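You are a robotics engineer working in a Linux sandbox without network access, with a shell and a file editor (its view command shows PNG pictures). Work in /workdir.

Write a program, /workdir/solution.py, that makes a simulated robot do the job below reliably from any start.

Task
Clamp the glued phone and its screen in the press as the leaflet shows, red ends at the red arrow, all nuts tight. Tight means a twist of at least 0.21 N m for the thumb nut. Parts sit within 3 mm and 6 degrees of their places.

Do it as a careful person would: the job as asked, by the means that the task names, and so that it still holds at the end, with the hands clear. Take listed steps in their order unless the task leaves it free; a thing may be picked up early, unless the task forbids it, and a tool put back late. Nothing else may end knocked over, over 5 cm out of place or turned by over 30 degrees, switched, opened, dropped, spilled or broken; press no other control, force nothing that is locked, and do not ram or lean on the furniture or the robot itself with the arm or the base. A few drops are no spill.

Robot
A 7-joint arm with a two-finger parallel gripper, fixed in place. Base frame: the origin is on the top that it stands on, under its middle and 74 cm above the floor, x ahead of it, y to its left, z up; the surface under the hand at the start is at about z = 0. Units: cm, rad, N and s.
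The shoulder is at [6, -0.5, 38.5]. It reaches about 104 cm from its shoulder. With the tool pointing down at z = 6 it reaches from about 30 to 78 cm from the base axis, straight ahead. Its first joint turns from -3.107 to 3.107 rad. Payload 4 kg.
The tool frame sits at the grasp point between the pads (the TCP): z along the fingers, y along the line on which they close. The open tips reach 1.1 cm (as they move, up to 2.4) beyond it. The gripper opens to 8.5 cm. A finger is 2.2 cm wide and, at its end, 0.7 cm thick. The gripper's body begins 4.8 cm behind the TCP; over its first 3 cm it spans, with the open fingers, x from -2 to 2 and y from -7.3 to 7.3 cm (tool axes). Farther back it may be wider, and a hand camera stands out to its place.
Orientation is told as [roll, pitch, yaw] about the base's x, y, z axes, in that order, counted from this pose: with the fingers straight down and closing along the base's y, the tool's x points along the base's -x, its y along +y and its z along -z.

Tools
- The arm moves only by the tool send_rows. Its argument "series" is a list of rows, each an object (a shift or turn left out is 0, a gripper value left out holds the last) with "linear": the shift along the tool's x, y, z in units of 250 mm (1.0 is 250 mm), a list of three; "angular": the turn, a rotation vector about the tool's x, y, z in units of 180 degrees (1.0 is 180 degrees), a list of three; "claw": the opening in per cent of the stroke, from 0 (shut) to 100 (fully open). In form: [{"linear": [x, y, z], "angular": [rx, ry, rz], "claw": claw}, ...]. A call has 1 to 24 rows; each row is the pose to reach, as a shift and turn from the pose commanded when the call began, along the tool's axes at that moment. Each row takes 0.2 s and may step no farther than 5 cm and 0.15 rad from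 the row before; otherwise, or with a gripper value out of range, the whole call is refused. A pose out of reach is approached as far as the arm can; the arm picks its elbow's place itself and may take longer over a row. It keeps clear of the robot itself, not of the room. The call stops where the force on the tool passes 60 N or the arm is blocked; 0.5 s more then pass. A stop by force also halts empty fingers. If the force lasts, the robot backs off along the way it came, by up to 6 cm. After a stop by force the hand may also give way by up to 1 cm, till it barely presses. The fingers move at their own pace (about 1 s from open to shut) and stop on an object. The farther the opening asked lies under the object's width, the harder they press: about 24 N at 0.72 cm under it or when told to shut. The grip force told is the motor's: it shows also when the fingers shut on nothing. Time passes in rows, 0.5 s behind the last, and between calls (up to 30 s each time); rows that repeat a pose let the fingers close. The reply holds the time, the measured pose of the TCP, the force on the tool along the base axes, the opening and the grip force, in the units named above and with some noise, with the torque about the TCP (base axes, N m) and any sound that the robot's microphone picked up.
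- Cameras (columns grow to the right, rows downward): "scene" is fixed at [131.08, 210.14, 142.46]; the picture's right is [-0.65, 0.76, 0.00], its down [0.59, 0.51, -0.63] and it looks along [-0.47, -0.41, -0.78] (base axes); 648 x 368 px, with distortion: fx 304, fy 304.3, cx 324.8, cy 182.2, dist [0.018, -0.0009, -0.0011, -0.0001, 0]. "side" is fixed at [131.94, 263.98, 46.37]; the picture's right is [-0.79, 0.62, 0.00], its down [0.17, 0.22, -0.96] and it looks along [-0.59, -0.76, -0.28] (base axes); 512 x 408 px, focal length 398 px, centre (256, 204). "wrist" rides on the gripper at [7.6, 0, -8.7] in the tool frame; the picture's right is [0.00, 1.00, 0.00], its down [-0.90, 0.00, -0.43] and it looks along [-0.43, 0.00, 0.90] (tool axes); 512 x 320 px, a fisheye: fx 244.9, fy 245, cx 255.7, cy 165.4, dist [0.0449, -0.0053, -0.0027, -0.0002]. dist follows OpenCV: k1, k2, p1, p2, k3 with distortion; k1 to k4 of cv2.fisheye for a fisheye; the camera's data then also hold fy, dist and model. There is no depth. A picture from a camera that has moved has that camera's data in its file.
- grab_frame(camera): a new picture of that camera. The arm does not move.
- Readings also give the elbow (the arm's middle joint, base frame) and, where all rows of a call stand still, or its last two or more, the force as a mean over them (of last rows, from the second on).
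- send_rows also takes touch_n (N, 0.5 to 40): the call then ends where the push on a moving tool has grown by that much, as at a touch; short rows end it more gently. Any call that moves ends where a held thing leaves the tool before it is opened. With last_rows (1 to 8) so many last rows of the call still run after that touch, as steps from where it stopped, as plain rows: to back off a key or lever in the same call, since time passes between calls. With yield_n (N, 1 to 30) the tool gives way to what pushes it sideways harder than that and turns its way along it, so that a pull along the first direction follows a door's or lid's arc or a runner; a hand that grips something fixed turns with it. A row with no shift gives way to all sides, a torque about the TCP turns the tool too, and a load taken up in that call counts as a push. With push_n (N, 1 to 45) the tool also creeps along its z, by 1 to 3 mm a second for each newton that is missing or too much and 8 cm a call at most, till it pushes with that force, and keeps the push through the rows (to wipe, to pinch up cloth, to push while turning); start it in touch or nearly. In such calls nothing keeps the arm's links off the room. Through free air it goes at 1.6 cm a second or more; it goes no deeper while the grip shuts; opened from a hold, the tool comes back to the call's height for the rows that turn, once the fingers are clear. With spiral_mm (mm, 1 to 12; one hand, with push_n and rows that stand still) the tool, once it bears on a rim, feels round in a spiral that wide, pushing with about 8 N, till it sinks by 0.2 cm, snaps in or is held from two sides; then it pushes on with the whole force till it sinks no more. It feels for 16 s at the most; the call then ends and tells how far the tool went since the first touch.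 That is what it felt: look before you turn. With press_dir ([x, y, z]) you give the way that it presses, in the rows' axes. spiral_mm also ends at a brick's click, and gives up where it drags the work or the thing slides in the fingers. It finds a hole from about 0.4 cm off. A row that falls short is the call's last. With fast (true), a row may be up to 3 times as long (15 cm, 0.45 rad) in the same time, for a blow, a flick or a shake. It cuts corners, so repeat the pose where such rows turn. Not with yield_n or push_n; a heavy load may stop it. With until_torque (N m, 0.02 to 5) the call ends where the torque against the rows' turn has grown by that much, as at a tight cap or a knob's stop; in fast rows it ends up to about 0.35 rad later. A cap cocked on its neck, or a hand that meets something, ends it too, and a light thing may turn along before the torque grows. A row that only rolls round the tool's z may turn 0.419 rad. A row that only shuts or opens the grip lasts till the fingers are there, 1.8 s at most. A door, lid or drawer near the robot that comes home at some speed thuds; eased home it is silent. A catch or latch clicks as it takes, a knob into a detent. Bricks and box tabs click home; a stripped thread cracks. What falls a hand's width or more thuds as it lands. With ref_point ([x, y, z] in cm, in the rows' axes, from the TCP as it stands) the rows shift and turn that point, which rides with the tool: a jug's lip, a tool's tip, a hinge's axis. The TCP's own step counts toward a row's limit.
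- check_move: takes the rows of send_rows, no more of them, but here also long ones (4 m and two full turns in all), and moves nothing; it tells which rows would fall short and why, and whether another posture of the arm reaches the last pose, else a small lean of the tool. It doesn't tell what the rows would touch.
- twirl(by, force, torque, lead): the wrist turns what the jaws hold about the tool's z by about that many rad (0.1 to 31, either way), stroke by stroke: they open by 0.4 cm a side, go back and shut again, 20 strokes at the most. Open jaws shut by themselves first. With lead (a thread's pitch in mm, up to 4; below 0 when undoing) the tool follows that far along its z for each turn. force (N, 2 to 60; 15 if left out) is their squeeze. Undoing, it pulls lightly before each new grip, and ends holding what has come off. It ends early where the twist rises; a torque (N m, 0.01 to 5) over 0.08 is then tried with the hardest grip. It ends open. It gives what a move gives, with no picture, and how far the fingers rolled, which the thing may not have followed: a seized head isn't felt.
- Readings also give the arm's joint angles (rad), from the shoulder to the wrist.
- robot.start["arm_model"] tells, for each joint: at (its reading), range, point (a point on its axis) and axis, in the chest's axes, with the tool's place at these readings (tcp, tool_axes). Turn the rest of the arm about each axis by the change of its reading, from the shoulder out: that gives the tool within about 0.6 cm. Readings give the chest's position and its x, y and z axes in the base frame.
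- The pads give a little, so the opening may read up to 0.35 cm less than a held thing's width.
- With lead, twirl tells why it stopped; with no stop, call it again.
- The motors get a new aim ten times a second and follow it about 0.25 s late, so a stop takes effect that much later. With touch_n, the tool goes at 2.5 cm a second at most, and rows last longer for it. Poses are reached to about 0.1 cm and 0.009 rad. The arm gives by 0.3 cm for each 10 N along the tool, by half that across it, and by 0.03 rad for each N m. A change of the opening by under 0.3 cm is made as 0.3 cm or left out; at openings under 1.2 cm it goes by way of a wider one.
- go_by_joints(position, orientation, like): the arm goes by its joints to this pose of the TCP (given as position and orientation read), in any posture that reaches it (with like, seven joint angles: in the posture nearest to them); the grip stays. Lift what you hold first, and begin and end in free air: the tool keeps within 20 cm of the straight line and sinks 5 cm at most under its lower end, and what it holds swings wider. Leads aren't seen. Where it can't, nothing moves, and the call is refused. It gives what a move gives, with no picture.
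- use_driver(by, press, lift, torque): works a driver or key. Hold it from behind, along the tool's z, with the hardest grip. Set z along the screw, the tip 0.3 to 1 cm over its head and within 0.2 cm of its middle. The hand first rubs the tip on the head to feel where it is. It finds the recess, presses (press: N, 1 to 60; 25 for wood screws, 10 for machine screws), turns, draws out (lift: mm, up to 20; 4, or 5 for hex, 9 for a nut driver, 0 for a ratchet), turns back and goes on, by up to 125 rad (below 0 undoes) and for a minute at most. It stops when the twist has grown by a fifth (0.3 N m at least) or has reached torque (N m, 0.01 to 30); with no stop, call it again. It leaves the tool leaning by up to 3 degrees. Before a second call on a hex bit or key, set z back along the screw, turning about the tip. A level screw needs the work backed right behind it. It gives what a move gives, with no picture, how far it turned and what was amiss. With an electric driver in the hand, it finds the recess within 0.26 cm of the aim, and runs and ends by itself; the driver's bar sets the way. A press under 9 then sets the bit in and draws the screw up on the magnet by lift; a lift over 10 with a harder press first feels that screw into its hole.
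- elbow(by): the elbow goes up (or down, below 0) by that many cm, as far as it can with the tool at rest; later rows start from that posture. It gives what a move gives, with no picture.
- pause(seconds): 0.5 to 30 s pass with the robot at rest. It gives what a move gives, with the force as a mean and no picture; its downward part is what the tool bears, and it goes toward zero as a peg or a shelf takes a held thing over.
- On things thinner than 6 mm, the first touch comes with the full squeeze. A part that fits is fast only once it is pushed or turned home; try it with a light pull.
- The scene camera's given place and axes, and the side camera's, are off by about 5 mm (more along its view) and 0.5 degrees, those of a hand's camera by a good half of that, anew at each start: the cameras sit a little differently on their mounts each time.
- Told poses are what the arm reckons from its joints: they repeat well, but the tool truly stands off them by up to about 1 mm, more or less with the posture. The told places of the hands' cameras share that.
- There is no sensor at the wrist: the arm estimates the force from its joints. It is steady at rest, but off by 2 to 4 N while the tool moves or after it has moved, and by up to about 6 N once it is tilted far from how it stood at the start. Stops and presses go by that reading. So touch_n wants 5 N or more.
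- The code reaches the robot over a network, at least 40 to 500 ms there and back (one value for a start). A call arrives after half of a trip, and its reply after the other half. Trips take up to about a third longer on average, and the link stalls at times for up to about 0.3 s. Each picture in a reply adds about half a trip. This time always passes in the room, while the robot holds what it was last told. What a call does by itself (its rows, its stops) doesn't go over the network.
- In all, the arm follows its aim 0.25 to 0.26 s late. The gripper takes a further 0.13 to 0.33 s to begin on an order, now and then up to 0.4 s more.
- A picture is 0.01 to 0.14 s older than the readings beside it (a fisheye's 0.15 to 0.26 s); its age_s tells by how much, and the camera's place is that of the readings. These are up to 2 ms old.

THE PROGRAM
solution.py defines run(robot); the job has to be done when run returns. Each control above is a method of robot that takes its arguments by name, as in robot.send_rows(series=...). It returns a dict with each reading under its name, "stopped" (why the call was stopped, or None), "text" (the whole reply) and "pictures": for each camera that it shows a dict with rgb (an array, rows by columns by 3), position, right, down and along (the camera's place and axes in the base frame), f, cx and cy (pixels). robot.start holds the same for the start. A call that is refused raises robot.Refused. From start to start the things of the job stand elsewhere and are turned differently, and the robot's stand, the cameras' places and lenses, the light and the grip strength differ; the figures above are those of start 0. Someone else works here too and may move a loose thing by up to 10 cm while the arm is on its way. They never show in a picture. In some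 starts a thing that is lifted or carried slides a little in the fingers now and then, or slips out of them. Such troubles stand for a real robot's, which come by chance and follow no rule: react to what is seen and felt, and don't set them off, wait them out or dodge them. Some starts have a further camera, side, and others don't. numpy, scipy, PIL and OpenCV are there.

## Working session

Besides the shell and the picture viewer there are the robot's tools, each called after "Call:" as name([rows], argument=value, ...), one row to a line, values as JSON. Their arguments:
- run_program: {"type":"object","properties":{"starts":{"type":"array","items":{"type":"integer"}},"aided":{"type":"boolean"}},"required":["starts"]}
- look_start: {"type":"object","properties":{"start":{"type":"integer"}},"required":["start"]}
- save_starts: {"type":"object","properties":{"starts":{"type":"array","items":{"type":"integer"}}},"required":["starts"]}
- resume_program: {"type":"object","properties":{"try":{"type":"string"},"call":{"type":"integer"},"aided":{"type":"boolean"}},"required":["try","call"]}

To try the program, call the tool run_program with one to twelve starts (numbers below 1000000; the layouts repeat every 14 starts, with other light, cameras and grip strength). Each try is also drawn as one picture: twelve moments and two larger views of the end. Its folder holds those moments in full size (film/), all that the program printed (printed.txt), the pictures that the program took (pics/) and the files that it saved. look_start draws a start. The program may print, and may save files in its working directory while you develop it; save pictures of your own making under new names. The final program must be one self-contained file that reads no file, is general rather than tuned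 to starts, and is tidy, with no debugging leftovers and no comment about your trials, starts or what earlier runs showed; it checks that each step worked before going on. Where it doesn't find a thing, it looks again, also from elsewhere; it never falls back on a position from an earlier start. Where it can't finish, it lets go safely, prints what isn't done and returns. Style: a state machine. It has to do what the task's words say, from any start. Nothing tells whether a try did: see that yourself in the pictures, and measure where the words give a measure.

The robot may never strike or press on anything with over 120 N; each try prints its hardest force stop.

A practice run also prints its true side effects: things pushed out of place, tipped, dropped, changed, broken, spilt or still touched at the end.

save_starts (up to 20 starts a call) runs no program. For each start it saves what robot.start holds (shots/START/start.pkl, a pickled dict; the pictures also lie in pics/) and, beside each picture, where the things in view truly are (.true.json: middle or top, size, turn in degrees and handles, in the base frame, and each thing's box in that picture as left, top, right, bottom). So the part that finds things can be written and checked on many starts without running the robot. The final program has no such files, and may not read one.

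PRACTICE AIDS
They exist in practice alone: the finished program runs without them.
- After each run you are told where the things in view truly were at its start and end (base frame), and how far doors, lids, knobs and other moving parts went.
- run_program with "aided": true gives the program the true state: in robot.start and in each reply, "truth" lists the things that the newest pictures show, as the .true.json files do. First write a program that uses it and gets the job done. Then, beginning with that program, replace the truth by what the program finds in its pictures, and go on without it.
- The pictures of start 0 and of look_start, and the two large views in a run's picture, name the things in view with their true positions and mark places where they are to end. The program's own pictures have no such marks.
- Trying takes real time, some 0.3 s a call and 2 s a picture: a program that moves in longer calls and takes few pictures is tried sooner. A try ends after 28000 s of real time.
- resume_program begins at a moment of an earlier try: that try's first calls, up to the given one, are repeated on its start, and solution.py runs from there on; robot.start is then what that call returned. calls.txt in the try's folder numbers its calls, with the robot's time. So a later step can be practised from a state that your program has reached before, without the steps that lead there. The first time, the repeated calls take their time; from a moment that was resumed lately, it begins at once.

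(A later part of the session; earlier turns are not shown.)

Call:
run_program(starts=[0,1,2,3,4,5,6,7,8,9,10,11], aided=true)

```text
start 0: the program ran to its end; ended at 124 s after 42 calls; force stops 1, the hardest at 70 N; side effects: none; picture: runs/010_start0/film.png
truly, at the start (base frame, cm): press base middle [42.2, 27.0, 4.1], turned 155.0 degrees; silicone pad middle [77.2, 18.4, 0.5], turned -71.0 degrees; glued phone middle [63.9, 40.1, 1.6], turned -144.0 degrees; new screen middle [76.4, 49.1, 1.3], turned -144.0 degrees; silicone pad middle [59.8, 8.4, 0.5], turned -173.0 degrees; clear press plate middle [44.6, -15.0, 1.9], turned -143.0 degrees; stop peg middle [27.4, -3.6, 1.9], turned -179.0 degrees; stop peg middle [58.7, -7.5, 1.9], turned -164.0 degrees; stop peg middle [32.8, 19.2, 1.9], turned -171.0 degrees; stop peg middle [61.5, 21.9, 1.9], turned -136.0 degrees; stop peg middle [73.2, 8.9, 1.9], turned -46.0 degrees; stop peg middle [32.6, -7.8, 1.9], turned 136.0 degrees; spring bush middle [31.5, -24.8, 0.7], turned 8.0 degrees; spring bush middle [28.7, 10.7, 0.7], turned -165.0 degrees; spring bush middle [21.4, -2.2, 0.7], turned 137.0 degrees; spring bush middle [28.8, -15.8, 0.7], turned -162.0 degrees
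truly, at the end (base frame, cm): press base middle [42.2, 27.0, 4.1], turned 155.0 degrees; silicone pad middle [77.2, 18.4, 0.5], turned -71.0 degrees; glued phone middle [63.9, 40.1, 1.6], turned -144.0 degrees; new screen middle [76.4, 49.1, 1.3], turned -144.0 degrees; silicone pad middle [59.8, 8.4, 0.5], turned -173.0 degrees; clear press plate middle [44.6, -15.0, 1.9], turned -143.0 degrees; stop peg middle [27.4, -3.6, 1.9], turned -179.0 degrees; stop peg middle [58.7, -7.5, 1.9], turned -164.0 degrees; stop peg middle [61.5, 21.9, 1.9], turned -136.0 degrees; stop peg middle [73.2, 8.9, 1.9], turned -46.0 degrees; stop peg middle [32.6, -7.8, 1.9], turned 136.0 degrees; spring bush middle [31.5, -24.8, 0.7], turned 8.0 degrees; spring bush middle [28.8, -15.8, 0.7], turned -162.0 degrees; thumb nut middle [70.5, 12.8, 0.8], turned 120.0 degrees; thumb nut middle [54.9, -4.0, 0.8], turned -17.0 degrees; thumb nut middle [50.2, 3.3, 0.8], turned -141.0 degrees
6] None [-0.456  0.264  0.012  1.504 -0.007  1.37  -1.991]
[[-0.46  0.27  0.    1.5  -0.    1.38  0.  ]] [0.50934051] None [-0.459  0.269  0.     1.499  0.003  1.375 -0.002]
[[-0.46  0.27  0.    1.5  -0.    1.38  2.  ]] [0.50957905] None [-4.680e-01  2.650e-01 -5.000e-03  1.503e+00  2.000e-03  1.370e+00
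  2.004e+00]
[41.2609787  19.35122681] 1.2178060422136898 (79.28999328613281, 46.645530700683594, 5)
gain 98.2539282206026 613 [43. 47. 34.] [0.   0.   0.44]
None 0.015
[49.55582047 18.09044647] 1.1349194143427177 (79.95207214355469, 58.22090530395508, 5)
gain 68.26549269663354 613 [18. 30. 34.] [0.   0.14 0.81]
None 0.061
[49.55582047 18.09044647] 1.1349194143427177 (79.95207214355469, 58.22090530395508, 5)
gain 53.05295355233243 613 [75. 21. 34.] [0.   0.25 1.09]
there is no free way for the arm [ 0.3   0.73 -0.    1.09 -0.    0.87  0.  ]
[49.55582047 18.09044647] 1.1349194143427177 (79.95207214355469, 58.22090530395508, 5)
gain 53.05295355233243 624 [75. 21. 34.] [0.   0.25 1.09]
there is no free way for the arm [ 0.3   0.73 -0.    1.09 -0.    0.87  0.  ]
[49.55582047 18.09044647] 1.1349194143427177 (79.95207214355469, 58.22090530395508, 5)
gain 51.859812992644564 624 [65. 41. 34.] [0.   0.25 1.09]
there is no free way for the arm [ 0.6   0.73 -0.    1.09 -0.    0.87  0.  ]
[49.55582047 18.09044647] 1.1349194143427177 (79.95207214355469, 58.22090530395508, 5)
gain 47.05744066398245 624 [78. -0. 34.] [0.   0.25 1.09]
there is no free way for the arm [-0.    0.73 -0.    1.09 -0.    0.87  0.  ]
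[49.55582047 18.09044647] 1.1349194143427177 (79.95207214355469, 58.22090530395508, 5)
gain 46.617253209979886 624 [-18. -22.  34.] [0.   0.25 1.09]
the force on the tool passed its limit at 70 N (the readings are from after the stop); the commanded pose is now the measured one 0.809
[49.55582047 18.09044647] 1.1349194143427177 (79.95207214355469, 58.22090530395508, 5)
gain 44.16400056187451 624 [56. 34. 34.] [0.   0.29 1.22]
None 0.009
[56.80950546 20.54660034] 0.7641248326098954 (76.65107727050781, 48.14759063720703, 5)
gain 22.278123820115216 624 [-18.  22.  34.] [0.   0.44 1.8 ]
None 0.05
[54.6135788  22.83799744] 0.7641248326098954 (76.65107727050781, 51.321327209472656, 5)
gain 20.447451008796907 624 [75. 21. 34.] [0.12 0.61 1.87]
None 0.005
[57.41840363 25.49634552] 0.7636624412656302 (80.52967071533203, 51.32229232788086, 5)
gain 13.441919981959222 624 [51. 56. 34.] [0.12 0.95 1.98]
there is no free way for the arm [ 0.9   0.73 -0.    1.09 -0.    0.87  0.  ]

start 1: the program ran to its end; ended at 98 s after 36 calls; force stops 0; side effects: none; picture: runs/010_start1/film.png
truly, at the start (base frame, cm): press base middle [47.6, 22.7, 4.1], turned -135.0 degrees; silicone pad middle [77.2, 49.1, 1.4], turned -36.0 degrees; glued phone middle [54.4, 51.7, 1.6], turned -149.0 degrees; new screen middle [67.7, 59.5, 1.3], turned -149.0 degrees; silicone pad middle [64.0, 37.3, 1.1], turned -100.0 degrees; clear press plate middle [35.2, -11.5, 1.9], turned -39.0 degrees; stop peg middle [37.2, 42.0, 1.9], turned 144.0 degrees; stop peg middle [36.0, 28.2, 1.9], turned -3.0 degrees; stop peg middle [58.1, 11.5, 1.9], turned 56.0 degrees; stop peg middle [40.4, 31.3, 1.9], turned 126.0 degrees; stop peg middle [35.9, 2.8, 1.9], turned 49.0 degrees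; stop peg middle [15.2, 8.2, 1.9], turned -96.0 degrees; spring bush middle [32.3, 34.5, 0.7], turned -113.0 degrees; spring bush middle [26.4, 19.6, 0.7], turned -129.0 degrees; spring bush middle [56.4, 5.4, 0.7], turned 132.0 degrees; spring bush middle [23.9, 1.3, 0.7], turned 22.0 degrees
truly, at the end (base frame, cm): press base middle [47.6, 22.7, 4.1], turned -135.0 degrees; silicone pad middle [77.2, 49.1, 1.4], turned -36.0 degrees; glued phone middle [54.4, 51.7, 1.6], turned -149.0 degrees; new screen middle [67.7, 59.5, 1.3], turned -149.0 degrees; silicone pad middle [64.0, 37.3, 1.1], turned -100.0 degrees; clear press plate middle [35.2, -11.5, 1.9], turned -39.0 degrees; stop peg middle [37.2, 42.0, 1.9], turned 144.0 degrees; stop peg middle [58.1, 11.5, 1.9], turned 56.0 degrees; spring bush middle [56.4, 5.4, 0.7], turned 132.0 degrees; thumb nut middle [51.3, 7.6, 0.8], turned -167.0 degrees; stacking board middle [63.3, 51.7, 0.6], turned -149.0 degrees
1.38 -2.  ]] [0.51166549] None [-0.269  0.264  0.024  1.503 -0.005  1.372 -1.991]
[[-0.29  0.27  0.    1.5  -0.    1.38  0.  ]] [0.51171808] None [-0.288  0.269 -0.002  1.499  0.003  1.374  0.   ]
[[-0.29  0.27  0.    1.5  -0.    1.38  2.  ]] [0.51182448] None [-0.319  0.267 -0.044  1.499  0.014  1.372  1.99 ]
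[38.28312302 28.18107605] 1.1534476918366718 (77.35491180419922, 44.96234893798828, 5)
gain 93.00853742371073 484 [10. 60. 34.] [0.   0.   0.36]
there is no free way for the arm [ 1.68  1.    0.    0.56  0.38  1.84 -2.13]
[38.28312302 28.18107605] 1.1534476918366718 (77.35491180419922, 44.96234893798828, 5)
gain 92.96284575561232 484 [35. 36. 34.] [0.   0.   0.36]
None 0.015
[49.04730225 26.43756104] 0.10768987049250586 (66.46409606933594, 69.7825927734375, 5)
gain 77.4437882493596 484 [10. 60. 34.] [0.   0.   0.73]
None 0.036
[46.95804596 37.46668243] 0.25289407671954717 (71.9290771484375, 75.04578399658203, 5)
gain 59.547232980936464 612 [75. 21. 34.] [0.   0.23 0.87]
there is no free way for the arm [ 0.3   0.73 -0.    1.09 -0.    0.87  0.  ]
[46.95804596 37.46668243] 0.25289407671954717 (71.9290771484375, 75.04578399658203, 5)
gain 59.08028449070613 612 [65. 41. 34.] [0.   0.23 0.87]
there is no free way for the arm [ 0.6   0.73 -0.    1.09 -0.    0.87  0.  ]
[46.95804596 37.46668243] 0.25289407671954717 (71.9290771484375, 75.04578399658203, 5)
gain 55.616412411958905 612 [-4. 45. 34.] [0.   0.23 0.87]
there is no free way for the arm [ 1.51  0.33  0.    1.79 -0.54  0.96  1.59]
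[46.95804596 37.46668243] 0.25289407671954717 (71.9290771484375, 75.04578399658203, 5)
gain 54.9641244089196 612 [-17.  40.  34.] [0.   0.23 0.87]
None 0.023
[40.78054047 33.39141083] 0.9352106952523842 (79.40384674072266, 53.73183059692383, 5)
gain 46.51120817370727 612 [51. 56. 34.] [0.   0.32 1.25]
None 0.02
[46.25000763 33.24999237] 0.7853981633974484 (78.8424072265625, 54.44721603393555, 5)
gain 35.03333849450194 612 [-18. -22.  34.] [0.   0.47 1.46]
there is no free way for the arm [-2.4   0.43  0.    1.63  0.    1.53  0.  ]
[46.25000763 33.24999237] 0.7853981633974484 (78.8424072265625, 54.44721603393555, 5)
gain 34.676081764728984 612 [  8. -32.  34.] [0.   0.47 1.46]
there is no free way for the arm [-1.5   0.11  0.    1.97 -0.    1.06 -1.  ]
[46.25000763 33.24999237] 0.7853981633974484 (78.8424072265625, 54.44721603393555, 5)
gain 32.889836100761336 612 [-10. -28.  34.] [0.   0.47 1.46]
there is no free way for the arm [-2.1   0.43  0.    1.63  0.    1.53  0.  ]

start 2: the program ran to its end; ended at 71 s after 23 calls; force stops 0; side effects: none; picture: runs/010_start2/film.png
truly, at the start (base frame, cm): press base middle [53.4, 17.1, 4.1], turned -133.0 degrees; silicone pad middle [81.6, 19.8, 0.5], turned 63.0 degrees; glued phone middle [64.7, 38.3, 1.6], turned -148.0 degrees; new screen middle [91.0, 42.0, 0.9], turned 53.0 degrees; silicone pad middle [69.4, 30.7, 1.7], turned -148.0 degrees; clear press plate middle [28.3, -19.1, 1.9], turned -130.0 degrees; stop peg middle [48.6, 26.5, 1.9], turned -142.0 degrees; stop peg middle [25.8, -1.4, 1.9], turned -145.0 degrees; stop peg middle [64.7, -0.6, 1.9], turned 50.0 degrees; stop peg middle [55.6, 4.7, 1.9], turned 124.0 degrees; stop peg middle [44.0, -12.0, 1.9], turned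 77.0 degrees; stop peg middle [45.6, 0.5, 1.9], turned 163.0 degrees; spring bush middle [67.9, 1.2, 0.7], turned -127.0 degrees; spring bush middle [14.1, -6.8, 0.7], turned 62.0 degrees; spring bush middle [39.0, 16.7, 0.7], turned 30.0 degrees; spring bush middle [53.1, -9.9, 0.7], turned -106.0 degrees
truly, at the end (base frame, cm): press base middle [53.4, 17.1, 4.1], turned -133.0 degrees; silicone pad middle [81.6, 19.8, 0.5], turned 63.0 degrees; glued phone middle [64.7, 38.3, 1.6], turned -148.0 degrees; new screen middle [91.0, 42.0, 0.9], turned 53.0 degrees; silicone pad middle [69.4, 30.7, 1.7], turned -148.0 degrees; clear press plate middle [28.3, -19.1, 1.9], turned -130.0 degrees; stop peg middle [48.6, 26.5, 1.9], turned -142.0 degrees; stop peg middle [64.7, -0.6, 1.9], turned 50.0 degrees; stop peg middle [55.6, 4.7, 1.9], turned 124.0 degrees; stop peg middle [45.6, 0.5, 1.9], turned 163.0 degrees; spring bush middle [67.9, 1.2, 0.7], turned -127.0 degrees; spring bush middle [39.0, 16.7, 0.7], turned 30.0 degrees; thumb nut middle [71.9, 14.8, 0.8], turned 114.0 degrees; thumb nut middle [65.2, 12.6, 0.8], turned -142.0 degrees; thumb nut middle [68.9, 8.4, 0.8], turned 37.0 degrees; thumb nut middle [54.3, 0.1, 0.8], turned 58.0 degrees
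374  1.993]
[[ 0.87  0.27  0.    1.5  -0.    1.38  0.  ]] [0.50789513] None [ 0.881  0.269  0.014  1.497 -0.003  1.375  0.01 ]
[[ 0.87  0.27  0.    1.5  -0.    1.38 -2.  ]] [0.50770464] None [ 0.895  0.267  0.035  1.501 -0.01   1.374 -1.983]
[56.30454254 13.29564667] 0.8076166500558704 (70.42616271972656, 41.64616394042969, 5)
gain 81.72375517499958 748 [52. -0. 34.] [0.   0.   0.52]
None 0.023
[56.50000763 12.49999237] 0.7853981633974484 (70.71067810058594, 41.719295501708984, 5)
gain 49.2875500246621 748 [ 18. -30.  34.] [0.   0.25 0.96]
None 0.064
[56.50000763 12.49999237] 0.7853981633974484 (70.71067810058594, 41.719295501708984, 5)
gain 47.94628110073186 748 [75. 21. 34.] [0.22 0.35 1.42]
there is no free way for the arm [ 0.3   0.73 -0.    1.09 -0.    0.87  0.  ]
[56.50000763 12.49999237] 0.7853981633974484 (70.71067810058594, 41.719295501708984, 5)
gain 47.94628110073186 747 [75. 21. 34.] [0.22 0.35 1.42]
there is no free way for the arm [ 0.3   0.73 -0.    1.09 -0.    0.87  0.  ]
[56.50000763 12.49999237] 0.7853981633974484 (70.71067810058594, 41.719295501708984, 5)
gain 44.43569808621298 747 [65. 41. 34.] [0.22 0.35 1.42]
there is no free way for the arm [ 0.6   0.73 -0.    1.09 -0.    0.87  0.  ]
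[56.50000763 12.49999237] 0.7853981633974484 (70.71067810058594, 41.719295501708984, 5)
gain 39.88626842633828 747 [75. 21. 34.] [0.22 0.35 1.42]
there is no free way for the arm [ 0.47  0.95 -0.    0.65  0.42  1.37 -1.22]
[56.50000763 12.49999237] 0.7853981633974484 (70.71067810058594, 41.719295501708984, 5)
gain 39.67513319203109 747 [78. -0. 34.] [0.22 0.35 1.42]
there is no free way for the arm [-0.    0.73 -0.    1.09 -0.    0.87  0.  ]
[56.50000763 12.49999237] 0.7853981633974484 (70.71067810058594, 41.719295501708984, 5)
gain 38.20454404494872 747 [65. 41. 34.] [0.22 0.35 1.42]
there is no free way for the arm [ 0.77  0.95 -0.    0.65  0.42  1.37 -1.22]
[56.50000763 12.49999237] 0.7853981633974484 (70.71067810058594, 41.719295501708984, 5)
gain 38.10957089324709 747 [63. 18. 34.] [0.22 0.35 1.42]
None 0.011
[56.50000763 12.49999237] 0.7853981633974484 (70.71067810058594, 41.719295501708984, 5)
gain 17.880751863752117 747 [75. 21. 34.] [0.22 0.63 1.67]
there is no free way for the arm [ 0.12  0.95 -0.    0.65 -0.42  1.37  1.22]
[56.50000763 12.49999237] 0.7853981633974484 (70.71067810058594, 41.719295501708984, 5)
gain 17.698359941314898 747 [65. 41. 34.] [0.22 0.63 1.67]
there is no free way for the arm [ 0.78  1.03 -0.    0.48  0.44  1.52  1.82]

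start 3: the program ran to its end; ended at 100 s after 31 calls; force stops 0; side effects: none; picture: runs/010_start3/film.png
truly, at the start (base frame, cm): press base middle [37.0, 27.0, 4.1], turned 0.0 degrees; silicone pad middle [-0.2, 43.4, 1.5], turned -128.0 degrees; glued phone middle [20.8, 9.3, 0.4], turned 4.0 degrees; new screen middle [-0.2, 30.6, 1.3], turned 2.0 degrees; silicone pad middle [16.9, 42.1, 1.7], turned -168.0 degrees; clear press plate middle [69.8, 43.2, 1.9], turned 83.0 degrees; stop peg middle [75.6, 14.3, 1.9], turned 89.0 degrees; stop peg middle [35.2, 15.3, 1.9], turned 84.0 degrees; stop peg middle [60.1, 38.7, 1.9], turned -124.0 degrees; stop peg middle [71.5, 22.1, 1.9], turned -144.0 degrees; stop peg middle [76.7, 18.1, 1.9], turned -102.0 degrees; spring bush middle [54.4, 6.9, 0.7], turned -15.0 degrees; spring bush middle [69.5, 27.4, 0.7], turned 14.0 degrees; spring bush middle [49.5, 36.4, 0.7], turned 107.0 degrees; spring bush middle [41.2, 13.7, 0.7], turned 14.0 degrees; thumb nut middle [27.8, 38.6, 0.8], turned 27.0 degrees
truly, at the end (base frame, cm): press base middle [37.0, 27.0, 4.1], turned 0.0 degrees; silicone pad middle [-0.2, 43.4, 1.5], turned -128.0 degrees; glued phone middle [20.8, 9.3, 0.4], turned 4.0 degrees; new screen middle [-0.2, 30.6, 1.3], turned 2.0 degrees; silicone pad middle [16.9, 42.1, 1.7], turned -168.0 degrees; clear press plate middle [69.8, 43.2, 1.9], turned 83.0 degrees; stop peg middle [75.6, 14.3, 1.9], turned 89.0 degrees; thumb nut middle [27.8, 38.6, 0.8], turned 27.0 degrees; thumb nut middle [33.2, 45.1, 0.8], turned -33.0 degrees; thumb nut middle [36.9, 37.9, 0.8], turned -64.0 degrees; thumb nut middle [49.6, 43.1, 0.8], turned -79.0 degrees
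None
[[ 1.14  0.27  0.    1.5  -0.    1.38  2.  ]] [0.50766778] None [ 1.119  0.269 -0.024  1.497  0.007  1.374  1.997]
[[ 1.14  0.27  0.    1.5  -0.    1.38  0.  ]] [0.5076771] None [ 1.126  0.269 -0.012  1.496 -0.002  1.375  0.007]
[[ 1.14  0.27  0.    1.5  -0.    1.38 -2.  ]] [0.50774907] None [ 1.138  0.265  0.     1.501  0.002  1.372 -1.993]
[20.49998474 30.99999237] 0.0 (72.49998474121094, 41.99999237060547, 5)
gain 71.333718901916 763 [-17.  40.  34.] [0.   0.   0.53]
None 0.01
[ 7.14615631 28.56028748] 0.14623542381301197 (82.26365661621094, 49.6695671081543, 5)
gain 64.99227699783934 763 [63. 18. 34.] [0.   0.   0.74]
None 0.004
[18.49999237 22.49999237] 0.0 (87.49998474121094, 50.49999237060547, 5)
gain 68.78756060627569 763 [-18. -22.  34.] [0.   0.1  0.83]
there is no free way for the arm [-2.4   0.11  0.    1.97 -0.    1.06  1.  ]
[18.49999237 22.49999237] 0.0 (87.49998474121094, 50.49999237060547, 5)
gain 62.42683869997877 421 [-38.  41.  34.] [0.   0.1  0.83]
there is no free way for the arm [ 1.69  0.86 -1.08  1.28  0.42  1.08  0.79]
[18.49999237 22.49999237] 0.0 (87.49998474121094, 50.49999237060547, 5)
gain 60.893120393085425 421 [37. -9. 34.] [0.   0.1  0.83]
None 0.099
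[18.49999237 22.49999237] 0.0 (87.49998474121094, 50.49999237060547, 5)
gain 59.01480535927443 421 [-28.  31.  34.] [0.   0.12 1.11]
None 0.017
[13.75386047 27.99715805] 0.14955974793321694 (88.83277130126953, 51.31792068481445, 5)
gain 38.984219263731575 421 [65. 41. 34.] [0.   0.27 1.32]
there is no free way for the arm [ 0.6   0.73 -0.    1.09 -0.    0.87  0.  ]
[13.75386047 27.99715805] 0.14955974793321694 (88.83277130126953, 51.31792068481445, 5)
gain 37.62156832728778 421 [75. 21. 34.] [0.   0.27 1.32]
there is no free way for the arm [ 0.3   0.73 -0.    1.09 -0.    0.87  0.  ]
[13.75386047 27.99715805] 0.14955974793321694 (88.83277130126953, 51.31792068481445, 5)
gain 31.580319430045947 421 [51. 56. 34.] [0.   0.27 1.32]
there is no free way for the arm [ 0.9   0.73 -0.    1.09 -0.    0.87  0.  ]
[13.75386047 27.99715805] 0.14955974793321694 (88.83277130126953, 51.31792068481445, 5)
gain 31.271831386638627 421 [-47.  49.  34.] [0.   0.27 1.32]
there is no free way for the arm [ 2.65  0.76  0.54  1.11 -0.5   0.93  0.3 ]
[13.75386047 27.99715805] 0.14955974793321694 (88.83277130126953, 51.31792068481445, 5)
gain 31.2550216129293 421 [-38.  41.  34.] [0.   0.27 1.32]
there is no free way for the arm [ 1.74  0.77 -1.21  1.56  1.06  0.98 -0.77]

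start 4: the program crashed; ended at 4 s after 9 calls; force stops 0; side effects: none; picture: runs/010_start4/film.png
truly, at the start (base frame, cm): press base middle [31.2, 18.4, 4.1], turned -127.0 degrees; silicone pad middle [-3.9, 47.0, 0.5], turned 62.0 degrees; glued phone middle [10.7, 23.5, 1.6], turned 0.0 degrees; new screen middle [-4.7, 23.6, 1.3], turned 0.0 degrees; silicone pad middle [10.8, 39.7, 1.2], turned -54.0 degrees; clear press plate middle [69.6, 43.3, 1.9], turned -28.0 degrees; stop peg middle [43.1, 41.3, 1.9], turned -154.0 degrees; stop peg middle [36.1, 46.4, 1.9], turned 106.0 degrees; spring bush middle [51.4, 32.0, 0.7], turned 133.0 degrees; spring bush middle [67.5, 24.6, 0.7], turned 36.0 degrees; spring bush middle [62.7, 26.6, 0.7], turned -37.0 degrees; thumb nut middle [17.4, 46.2, 0.8], turned -46.0 degrees; thumb nut middle [27.9, 37.1, 0.8], turned 161.0 degrees; thumb nut middle [23.2, 46.8, 0.8], turned -58.0 degrees; thumb nut middle [34.0, 42.0, 0.8], turned 17.0 degrees; press leaflet middle [32.8, 60.8, 13.3], turned -2.0 degrees
truly, at the end (base frame, cm): press base middle [31.2, 18.4, 4.1], turned -127.0 degrees; silicone pad middle [-3.9, 47.0, 0.5], turned 62.0 degrees; glued phone middle [10.7, 23.5, 1.6], turned 0.0 degrees; new screen middle [-4.7, 23.6, 1.3], turned 0.0 degrees; silicone pad middle [10.8, 39.7, 1.2], turned -54.0 degrees; clear press plate middle [69.6, 43.3, 1.9], turned -28.0 degrees; spring bush middle [54.1, 0.8, 0.7], turned -39.0 degrees; spring bush middle [51.4, 32.0, 0.7], turned 133.0 degrees; spring bush middle [62.7, 26.6, 0.7], turned -37.0 degrees; thumb nut middle [17.4, 46.2, 0.8], turned -46.0 degrees; thumb nut middle [27.9, 37.1, 0.8], turned 161.0 degrees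; thumb nut middle [23.2, 46.8, 0.8], turned -58.0 degrees; thumb nut middle [34.0, 42.0, 0.8], turned 17.0 degrees
None
Traceback (most recent call last):
  File "solution.py", line 528, in run
    q,c=arm.postures(T[None],space); print(q.round(2),c,arm.travel(q[0],space),arm.joints)
                                                        ~~~~~~~~~~^^^^^^^^^^^^
  File "solution.py", line 401, in travel
    raise Trouble('there is no free way for the arm')
<run_path>.Trouble: there is no free way for the arm

start 5: the program ran to its end; ended at 107 s after 28 calls; force stops 0; side effects: none; picture: runs/010_start5/film.png
truly, at the start (base frame, cm): press base middle [38.2, 5.4, 4.1], turned -32.0 degrees; silicone pad middle [58.9, 22.8, 1.7], turned 42.0 degrees; glued phone middle [41.1, 29.0, 1.0], turned -28.0 degrees; new screen middle [58.8, 36.3, 1.3], turned -130.0 degrees; silicone pad middle [70.6, 11.6, 0.5], turned 163.0 degrees; clear press plate middle [25.8, -31.9, 1.9], turned -143.0 degrees; stop peg middle [33.7, -13.8, 1.9], turned 69.0 degrees; stop peg middle [13.9, -6.8, 1.9], turned 38.0 degrees; stop peg middle [20.3, 8.0, 1.9], turned 67.0 degrees; stop peg middle [49.5, -16.7, 1.9], turned -15.0 degrees; spring bush middle [38.3, -11.3, 0.7], turned -110.0 degrees; spring bush middle [39.2, -25.0, 0.7], turned -38.0 degrees; spring bush middle [7.9, -14.4, 0.7], turned 30.0 degrees; thumb nut middle [52.7, -3.6, 0.8], turned 115.0 degrees; thumb nut middle [56.0, -8.2, 0.8], turned 9.0 degrees; thumb nut middle [45.2, -21.4, 0.8], turned -140.0 degrees
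truly, at the end (base frame, cm): press base middle [38.2, 5.4, 4.1], turned -32.0 degrees; silicone pad middle [58.9, 22.8, 1.7], turned 42.0 degrees; glued phone middle [41.1, 29.0, 1.0], turned -28.0 degrees; new screen middle [58.8, 36.3, 1.3], turned -130.0 degrees; silicone pad middle [70.6, 11.6, 0.5], turned 163.0 degrees; clear press plate middle [25.8, -31.9, 1.9], turned -143.0 degrees; stop peg middle [33.7, -13.8, 1.9], turned 69.0 degrees; stop peg middle [13.9, -6.8, 1.9], turned 38.0 degrees; stop peg middle [16.0, -26.9, 1.9], turned -174.0 degrees; stop peg middle [12.2, -32.1, 1.9], turned -46.0 degrees; stop peg middle [49.5, -16.7, 1.9], turned -15.0 degrees; spring bush middle [38.3, -11.3, 0.7], turned -110.0 degrees; spring bush middle [-5.3, -22.6, 0.7], turned -33.0 degrees; spring bush middle [39.2, -25.0, 0.7], turned -38.0 degrees; spring bush middle [7.9, -14.4, 0.7], turned 30.0 degrees; thumb nut middle [56.0, -8.2, 0.8], turned 9.0 degrees
.  ]] [0.50742307] None [ 0.721  0.264  0.031  1.503 -0.009  1.372  2.016]
[[ 0.7   0.27  0.    1.5  -0.    1.38  0.  ]] [0.50748841] None [ 0.702  0.269  0.01   1.496 -0.007  1.379  0.014]
[[ 0.7   0.27  0.    1.5  -0.    1.38 -2.  ]] [0.50730082] None [ 0.728  0.265  0.035  1.503 -0.007  1.37  -1.991]
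[52.00000763  8.49999237] 0.7853981633974484 (71.0642318725586, 41.365745544433594, 5)
gain 76.7552662754802 544 [ 32. -18.  34.] [0.   0.   0.57]
None 0.101
[47.59223938  3.94579315] 0.7945722207205532 (77.5449447631836, 41.61375427246094, 5)
gain 57.69289998603179 544 [ 18. -30.  34.] [0.   0.11 0.9 ]
None 0.157
[47.75000763  3.74999237] 0.7853981633974484 (77.42819213867188, 41.719295501708984, 5)
gain 54.407821791783654 544 [75. 21. 34.] [0.   0.32 1.3 ]
there is no free way for the arm [ 0.3   0.73 -0.    1.09 -0.    0.87  0.  ]
[47.75000763  3.74999237] 0.7853981633974484 (77.42819213867188, 41.719295501708984, 5)
gain 54.407821791783654 617 [75. 21. 34.] [0.   0.32 1.3 ]
there is no free way for the arm [ 0.3   0.73 -0.    1.09 -0.    0.87  0.  ]
[47.75000763  3.74999237] 0.7853981633974484 (77.42819213867188, 41.719295501708984, 5)
gain 51.08743390312085 617 [75. 21. 34.] [0.   0.32 1.3 ]
there is no free way for the arm [ 0.47  0.95 -0.    0.65  0.42  1.37 -1.22]
[47.75000763  3.74999237] 0.7853981633974484 (77.42819213867188, 41.719295501708984, 5)
gain 49.54499948416623 617 [78. -0. 34.] [0.   0.32 1.3 ]
there is no free way for the arm [-0.    0.73 -0.    1.09 -0.    0.87  0.  ]
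[47.75000763  3.74999237] 0.7853981633974484 (77.42819213867188, 41.719295501708984, 5)
gain 45.361956098132495 617 [66. -0. 34.] [0.   0.32 1.3 ]
None 0.027
[48.          3.99998474] 0.7853981633974484 (77.78173828125, 41.719295501708984, 5)
gain 28.499923097227036 617 [65. 41. 34.] [0.   0.61 1.58]
there is no free way for the arm [ 0.6   0.73 -0.    1.09 -0.    0.87  0.  ]
[48.          3.99998474] 0.7853981633974484 (77.78173828125, 41.719295501708984, 5)
gain 23.743637283036083 617 [  9. -46.  34.] [0.   0.61 1.58]
None 0.045
[47.75000763  3.74999237] 0.7853981633974484 (78.13529968261719, 41.719295501708984, 5)
gain 22.253932090276553 617 [75. 21. 34.] [0.   0.71 1.85]
there is no free way for the arm [ 0.12  0.95 -0.    0.65 -0.42  1.37  1.22]
[47.75000763  3.74999237] 0.7853981633974484 (78.13529968261719, 41.719295501708984, 5)
gain 21.099246491469287 617 [65. 41. 34.] [0.   0.71 1.85]
there is no free way for the arm [ 0.77  0.95 -0.    0.65  0.42  1.37 -1.22]

start 6: the program ran to its end; ended at 79 s after 25 calls; force stops 0; side effects: none; picture: runs/010_start6/film.png
truly, at the start (base frame, cm): press base middle [37.5, -2.0, 4.1], turned -148.0 degrees; silicone pad middle [22.9, 32.1, 1.4], turned 8.0 degrees; glued phone middle [22.4, 11.3, 1.6], turned -51.0 degrees; new screen middle [12.7, 23.2, 1.3], turned -51.0 degrees; silicone pad middle [36.7, 23.7, 0.8], turned -164.0 degrees; clear press plate middle [70.7, -12.5, 1.9], turned -50.0 degrees; stop peg middle [51.5, -7.4, 1.9], turned 123.0 degrees; stop peg middle [29.3, -20.9, 1.9], turned -1.0 degrees; stop peg middle [43.5, -15.7, 1.9], turned -10.0 degrees; stop peg middle [45.0, -32.3, 1.9], turned -9.0 degrees; stop peg middle [42.6, -22.7, 1.9], turned 56.0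 degrees; stop peg middle [34.3, -19.6, 1.9], turned -5.0 degrees; spring bush middle [63.3, -27.3, 0.7], turned -73.0 degrees; spring bush middle [67.9, -36.6, 0.7], turned 65.0 degrees; spring bush middle [59.8, -15.5, 0.7], turned 42.0 degrees; spring bush middle [66.4, -31.9, 0.7], turned -170.0 degrees
truly, at the end (base frame, cm): press base middle [37.5, -2.0, 4.1], turned -148.0 degrees; silicone pad middle [22.9, 32.1, 1.4], turned 8.0 degrees; glued phone middle [22.4, 11.3, 1.6], turned -51.0 degrees; new screen middle [12.7, 23.2, 1.3], turned -51.0 degrees; silicone pad middle [36.7, 23.7, 0.8], turned -164.0 degrees; clear press plate middle [70.7, -12.5, 1.9], turned -50.0 degrees; stop peg middle [43.5, -15.7, 1.9], turned -10.0 degrees; stop peg middle [42.6, -22.7, 1.9], turned 56.0 degrees; stop peg middle [34.3, -19.6, 1.9], turned -5.0 degrees; spring bush middle [63.3, -27.3, 0.7], turned -73.0 degrees; spring bush middle [67.9, -36.6, 0.7], turned 65.0 degrees; spring bush middle [59.8, -15.5, 0.7], turned 42.0 degrees; spring bush middle [66.4, -31.9, 0.7], turned -170.0 degrees; thumb nut middle [53.9, 14.8, 0.8], turned 111.0 degrees; thumb nut middle [48.7, 11.1, 0.8], turned 58.0 degrees; thumb nut middle [57.7, 7.4, 0.8], turned 95.0 degrees
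1.375  0.003]
[[-0.29  0.27  0.    1.5  -0.    1.38  2.  ]] [0.51198836] None [-0.302  0.267 -0.017  1.501  0.002  1.372  2.   ]
[ 4.45000076e+01 -7.62939453e-06] 0.7853981633974484 (41.365745544433594, 69.65001678466797, 5)
gain 76.07606991775427 617 [18. 30. 34.] [0.   0.   0.76]
None 0.053
[ 4.45000076e+01 -7.62939453e-06] 0.7853981633974484 (41.365745544433594, 69.65001678466797, 5)
gain 40.22188153499222 617 [ 75. -21.  34.] [0.   0.38 1.11]
there is no free way for the arm [-0.3   0.73 -0.    1.09 -0.    0.87  0.  ]
[ 4.45000076e+01 -7.62939453e-06] 0.7853981633974484 (41.365745544433594, 69.65001678466797, 5)
gain 37.61987064303123 617 [ 65. -41.  34.] [0.   0.38 1.11]
there is no free way for the arm [-0.6   0.73 -0.    1.09 -0.    0.87  0.  ]
[ 4.45000076e+01 -7.62939453e-06] 0.7853981633974484 (41.365745544433594, 69.65001678466797, 5)
gain 40.22188153499222 617 [ 75. -21.  34.] [0.   0.38 1.11]
there is no free way for the arm [-0.3   0.73 -0.    1.09 -0.    0.87  0.  ]
[ 4.45000076e+01 -7.62939453e-06] 0.7853981633974484 (41.365745544433594, 69.65001678466797, 5)
gain 37.61987064303123 617 [ 65. -41.  34.] [0.   0.38 1.11]
there is no free way for the arm [-0.6   0.73 -0.    1.09 -0.    0.87  0.  ]
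[ 4.45000076e+01 -7.62939453e-06] 0.7853981633974484 (41.365745544433594, 69.65001678466797, 5)
gain 34.290331159753954 617 [ 75. -21.  34.] [0.   0.38 1.11]
there is no free way for the arm [-0.48  0.95 -0.    0.65 -0.42  1.37  1.22]
[ 4.45000076e+01 -7.62939453e-06] 0.7853981633974484 (41.365745544433594, 69.65001678466797, 5)
gain 33.85404001099887 617 [78. -0. 34.] [0.   0.38 1.11]
there is no free way for the arm [-0.    0.73 -0.    1.09 -0.    0.87  0.  ]
[ 4.45000076e+01 -7.62939453e-06] 0.7853981633974484 (41.365745544433594, 69.65001678466797, 5)
gain 32.052386200303395 617 [ 63. -18.  34.] [0.   0.38 1.11]
None 0.002
[ 4.45000076e+01 -7.62939453e-06] 0.7853981633974484 (41.365745544433594, 69.65001678466797, 5)
gain 30.453971193574425 617 [ 8. 32. 34.] [0.   0.54 1.29]
None 0.058
[ 4.45000076e+01 -7.62939453e-06] 0.7853981633974484 (41.365745544433594, 69.65001678466797, 5)
gain 16.825429244612263 617 [ 75. -21.  34.] [0.   0.63 1.73]
there is no free way for the arm [-0.13  0.95 -0.    0.65  0.42  1.37 -1.22]
[ 4.45000076e+01 -7.62939453e-06] 0.7853981633974484 (41.365745544433594, 69.65001678466797, 5)
gain 16.71555250883604 617 [ 65. -41.  34.] [0.   0.63 1.73]
there is no free way for the arm [-0.43  0.95 -0.    0.65  0.42  1.37 -1.22]

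start 7: the program ran to its end; ended at 110 s after 30 calls; force stops 0; side effects: none; picture: runs/010_start7/film.png
truly, at the start (base frame, cm): press base middle [35.9, 13.9, 4.1], turned -100.0 degrees; silicone pad middle [-1.2, 40.9, 1.3], turned 99.0 degrees; glued phone middle [13.7, 32.1, 1.6], turned -79.0 degrees; new screen middle [-11.8, 35.8, 1.0], turned -21.0 degrees; silicone pad middle [45.7, 45.8, 0.5], turned -162.0 degrees; clear press plate middle [68.2, 35.4, 1.9], turned -2.0 degrees; stop peg middle [28.5, 32.2, 1.9], turned 153.0 degrees; stop peg middle [37.4, 31.4, 1.9], turned -73.0 degrees; stop peg middle [62.9, 55.1, 1.9], turned 154.0 degrees; stop peg middle [41.8, 38.3, 1.9], turned 174.0 degrees; stop peg middle [24.4, 35.3, 1.9], turned -40.0 degrees; stop peg middle [47.1, 15.7, 1.9], turned -122.0 degrees; spring bush middle [71.6, 22.5, 0.7], turned 63.0 degrees; spring bush middle [54.7, 13.6, 0.7], turned -7.0 degrees; spring bush middle [77.8, 3.0, 0.7], turned -170.0 degrees; spring bush middle [47.2, 26.4, 0.7], turned 113.0 degrees
truly, at the end (base frame, cm): press base middle [35.9, 13.9, 4.1], turned -100.0 degrees; silicone pad middle [-1.2, 40.9, 1.3], turned 99.0 degrees; glued phone middle [13.7, 32.1, 1.6], turned -79.0 degrees; new screen middle [-11.8, 35.8, 1.0], turned -21.0 degrees; silicone pad middle [45.7, 45.8, 0.5], turned -162.0 degrees; clear press plate middle [68.2, 35.4, 1.9], turned -2.0 degrees; stop peg middle [28.5, 32.2, 1.9], turned 153.0 degrees; stop peg middle [37.4, 31.4, 1.9], turned -73.0 degrees; stop peg middle [62.9, 55.1, 1.9], turned 154.0 degrees; stop peg middle [41.8, 38.3, 1.9], turned 174.0 degrees; stop peg middle [24.4, 35.3, 1.9], turned -40.0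 degrees; stop peg middle [47.1, 15.7, 1.9], turned -122.0 degrees; spring bush middle [71.6, 22.5, 0.7], turned 63.0 degrees; spring bush middle [54.7, 13.6, 0.7], turned -7.0 degrees; spring bush middle [77.8, 3.0, 0.7], turned -170.0 degrees; spring bush middle [47.2, 26.4, 0.7], turned 113.0 degrees
None
[[ 0.17  0.27  0.    1.5  -0.    1.38  2.  ]] [0.51174312] None [ 0.161  0.267 -0.014  1.499  0.     1.374  2.   ]
[[ 0.17  0.27  0.    1.5  -0.    1.38  0.  ]] [0.51184736] None [ 0.173  0.269  0.005  1.497 -0.005  1.375  0.012]
[[ 0.17  0.27  0.    1.5  -0.    1.38 -2.  ]] [0.51182523] None [ 0.194  0.265  0.026  1.503 -0.005  1.37  -1.993]
[38. 32.] 1.5707963267948963 (42.0, 69.0, 5)
gain 83.17680340978642 665 [-1. 31. 34.] [0.  0.  0.5]
None 0.142
[37.  31.5] 1.5707963267948963 (41.5, 70.0, 5)
gain 55.51170581775569 665 [10. 60. 34.] [0.   0.24 0.89]
there is no free way for the arm [ 1.5   0.76  0.    0.95 -0.    1.44  0.  ]
[37.  31.5] 1.5707963267948963 (41.5, 70.0, 5)
gain 54.60321515741969 665 [23. 43. 34.] [0.   0.24 0.89]
None 0.03
[37.  31.5] 1.5707963267948963 (41.5, 70.0, 5)
gain 38.44052808625866 668 [65. 41. 34.] [0.1  0.4  1.27]
there is no free way for the arm [ 0.6   0.73 -0.    1.09 -0.    0.87  0.  ]
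[37.  31.5] 1.5707963267948963 (41.5, 70.0, 5)
gain 37.0085772468445 668 [75. 21. 34.] [0.1  0.4  1.27]
there is no free way for the arm [ 0.3   0.73 -0.    1.09 -0.    0.87  0.  ]
[37.  31.5] 1.5707963267948963 (41.5, 70.0, 5)
gain 32.524648467875906 668 [65. 41. 34.] [0.1  0.4  1.27]
there is no free way for the arm [ 0.42  0.95 -0.    0.65 -0.42  1.37  1.22]
[37.  31.5] 1.5707963267948963 (41.5, 70.0, 5)
gain 31.33887431598993 668 [51. 56. 34.] [0.1  0.4  1.27]
there is no free way for the arm [ 0.9   0.73 -0.    1.09 -0.    0.87  0.  ]
[37.  31.5] 1.5707963267948963 (41.5, 70.0, 5)
gain 31.193455146960343 668 [-17.  40.  34.] [0.1  0.4  1.27]
None 0.005
[37.  31.5] 1.5707963267948963 (41.5, 70.0, 5)
gain 28.485710300246843 668 [56. 34. 34.] [0.18 0.46 1.75]
None 0.011
[36.50001526 31.49999237] 1.5707963267948963 (41.49999237060547, 69.49998474121094, 5)
gain 16.42232612098883 668 [78. -0. 34.] [0.19 0.74 1.94]
there is no free way for the arm [-0.    0.73 -0.    1.09 -0.    0.87  0.  ]
[36.50001526 31.49999237] 1.5707963267948963 (41.49999237060547, 69.49998474121094, 5)
gain 14.852732008254604 668 [65. 41. 34.] [0.19 0.74 1.94]
there is no free way for the arm [ 0.77  0.95 -0.    0.65  0.42  1.37 -1.22]

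start 8: the program ran to its end; ended at 86 s after 44 calls; force stops 0; side effects: none; picture: runs/010_start8/film.png
truly, at the start (base frame, cm): press base middle [30.7, 28.5, 4.1], turned 2.0 degrees; silicone pad middle [23.6, 1.5, 0.5], turned 113.0 degrees; glued phone middle [6.1, 25.0, 1.6], turned -7.0 degrees; new screen middle [-12.1, 33.2, 1.3], turned -6.0 degrees; silicone pad middle [-0.8, 42.6, 1.1], turned 83.0 degrees; clear press plate middle [71.8, 45.8, 1.9], turned -165.0 degrees; stop peg middle [74.1, 18.6, 1.9], turned 146.0 degrees; stop peg middle [51.2, 41.6, 1.9], turned 67.0 degrees; stop peg middle [21.5, 13.5, 1.9], turned -73.0 degrees; stop peg middle [73.9, 32.4, 1.9], turned 107.0 degrees; stop peg middle [35.2, 17.4, 1.9], turned 166.0 degrees; spring bush middle [54.4, 0.4, 0.7], turned -51.0 degrees; spring bush middle [55.1, 43.7, 0.7], turned -58.0 degrees; thumb nut middle [19.7, 42.5, 0.8], turned 86.0 degrees; thumb nut middle [27.8, 40.7, 0.8], turned -179.0 degrees; thumb nut middle [46.1, 35.6, 0.8], turned 21.0 degrees
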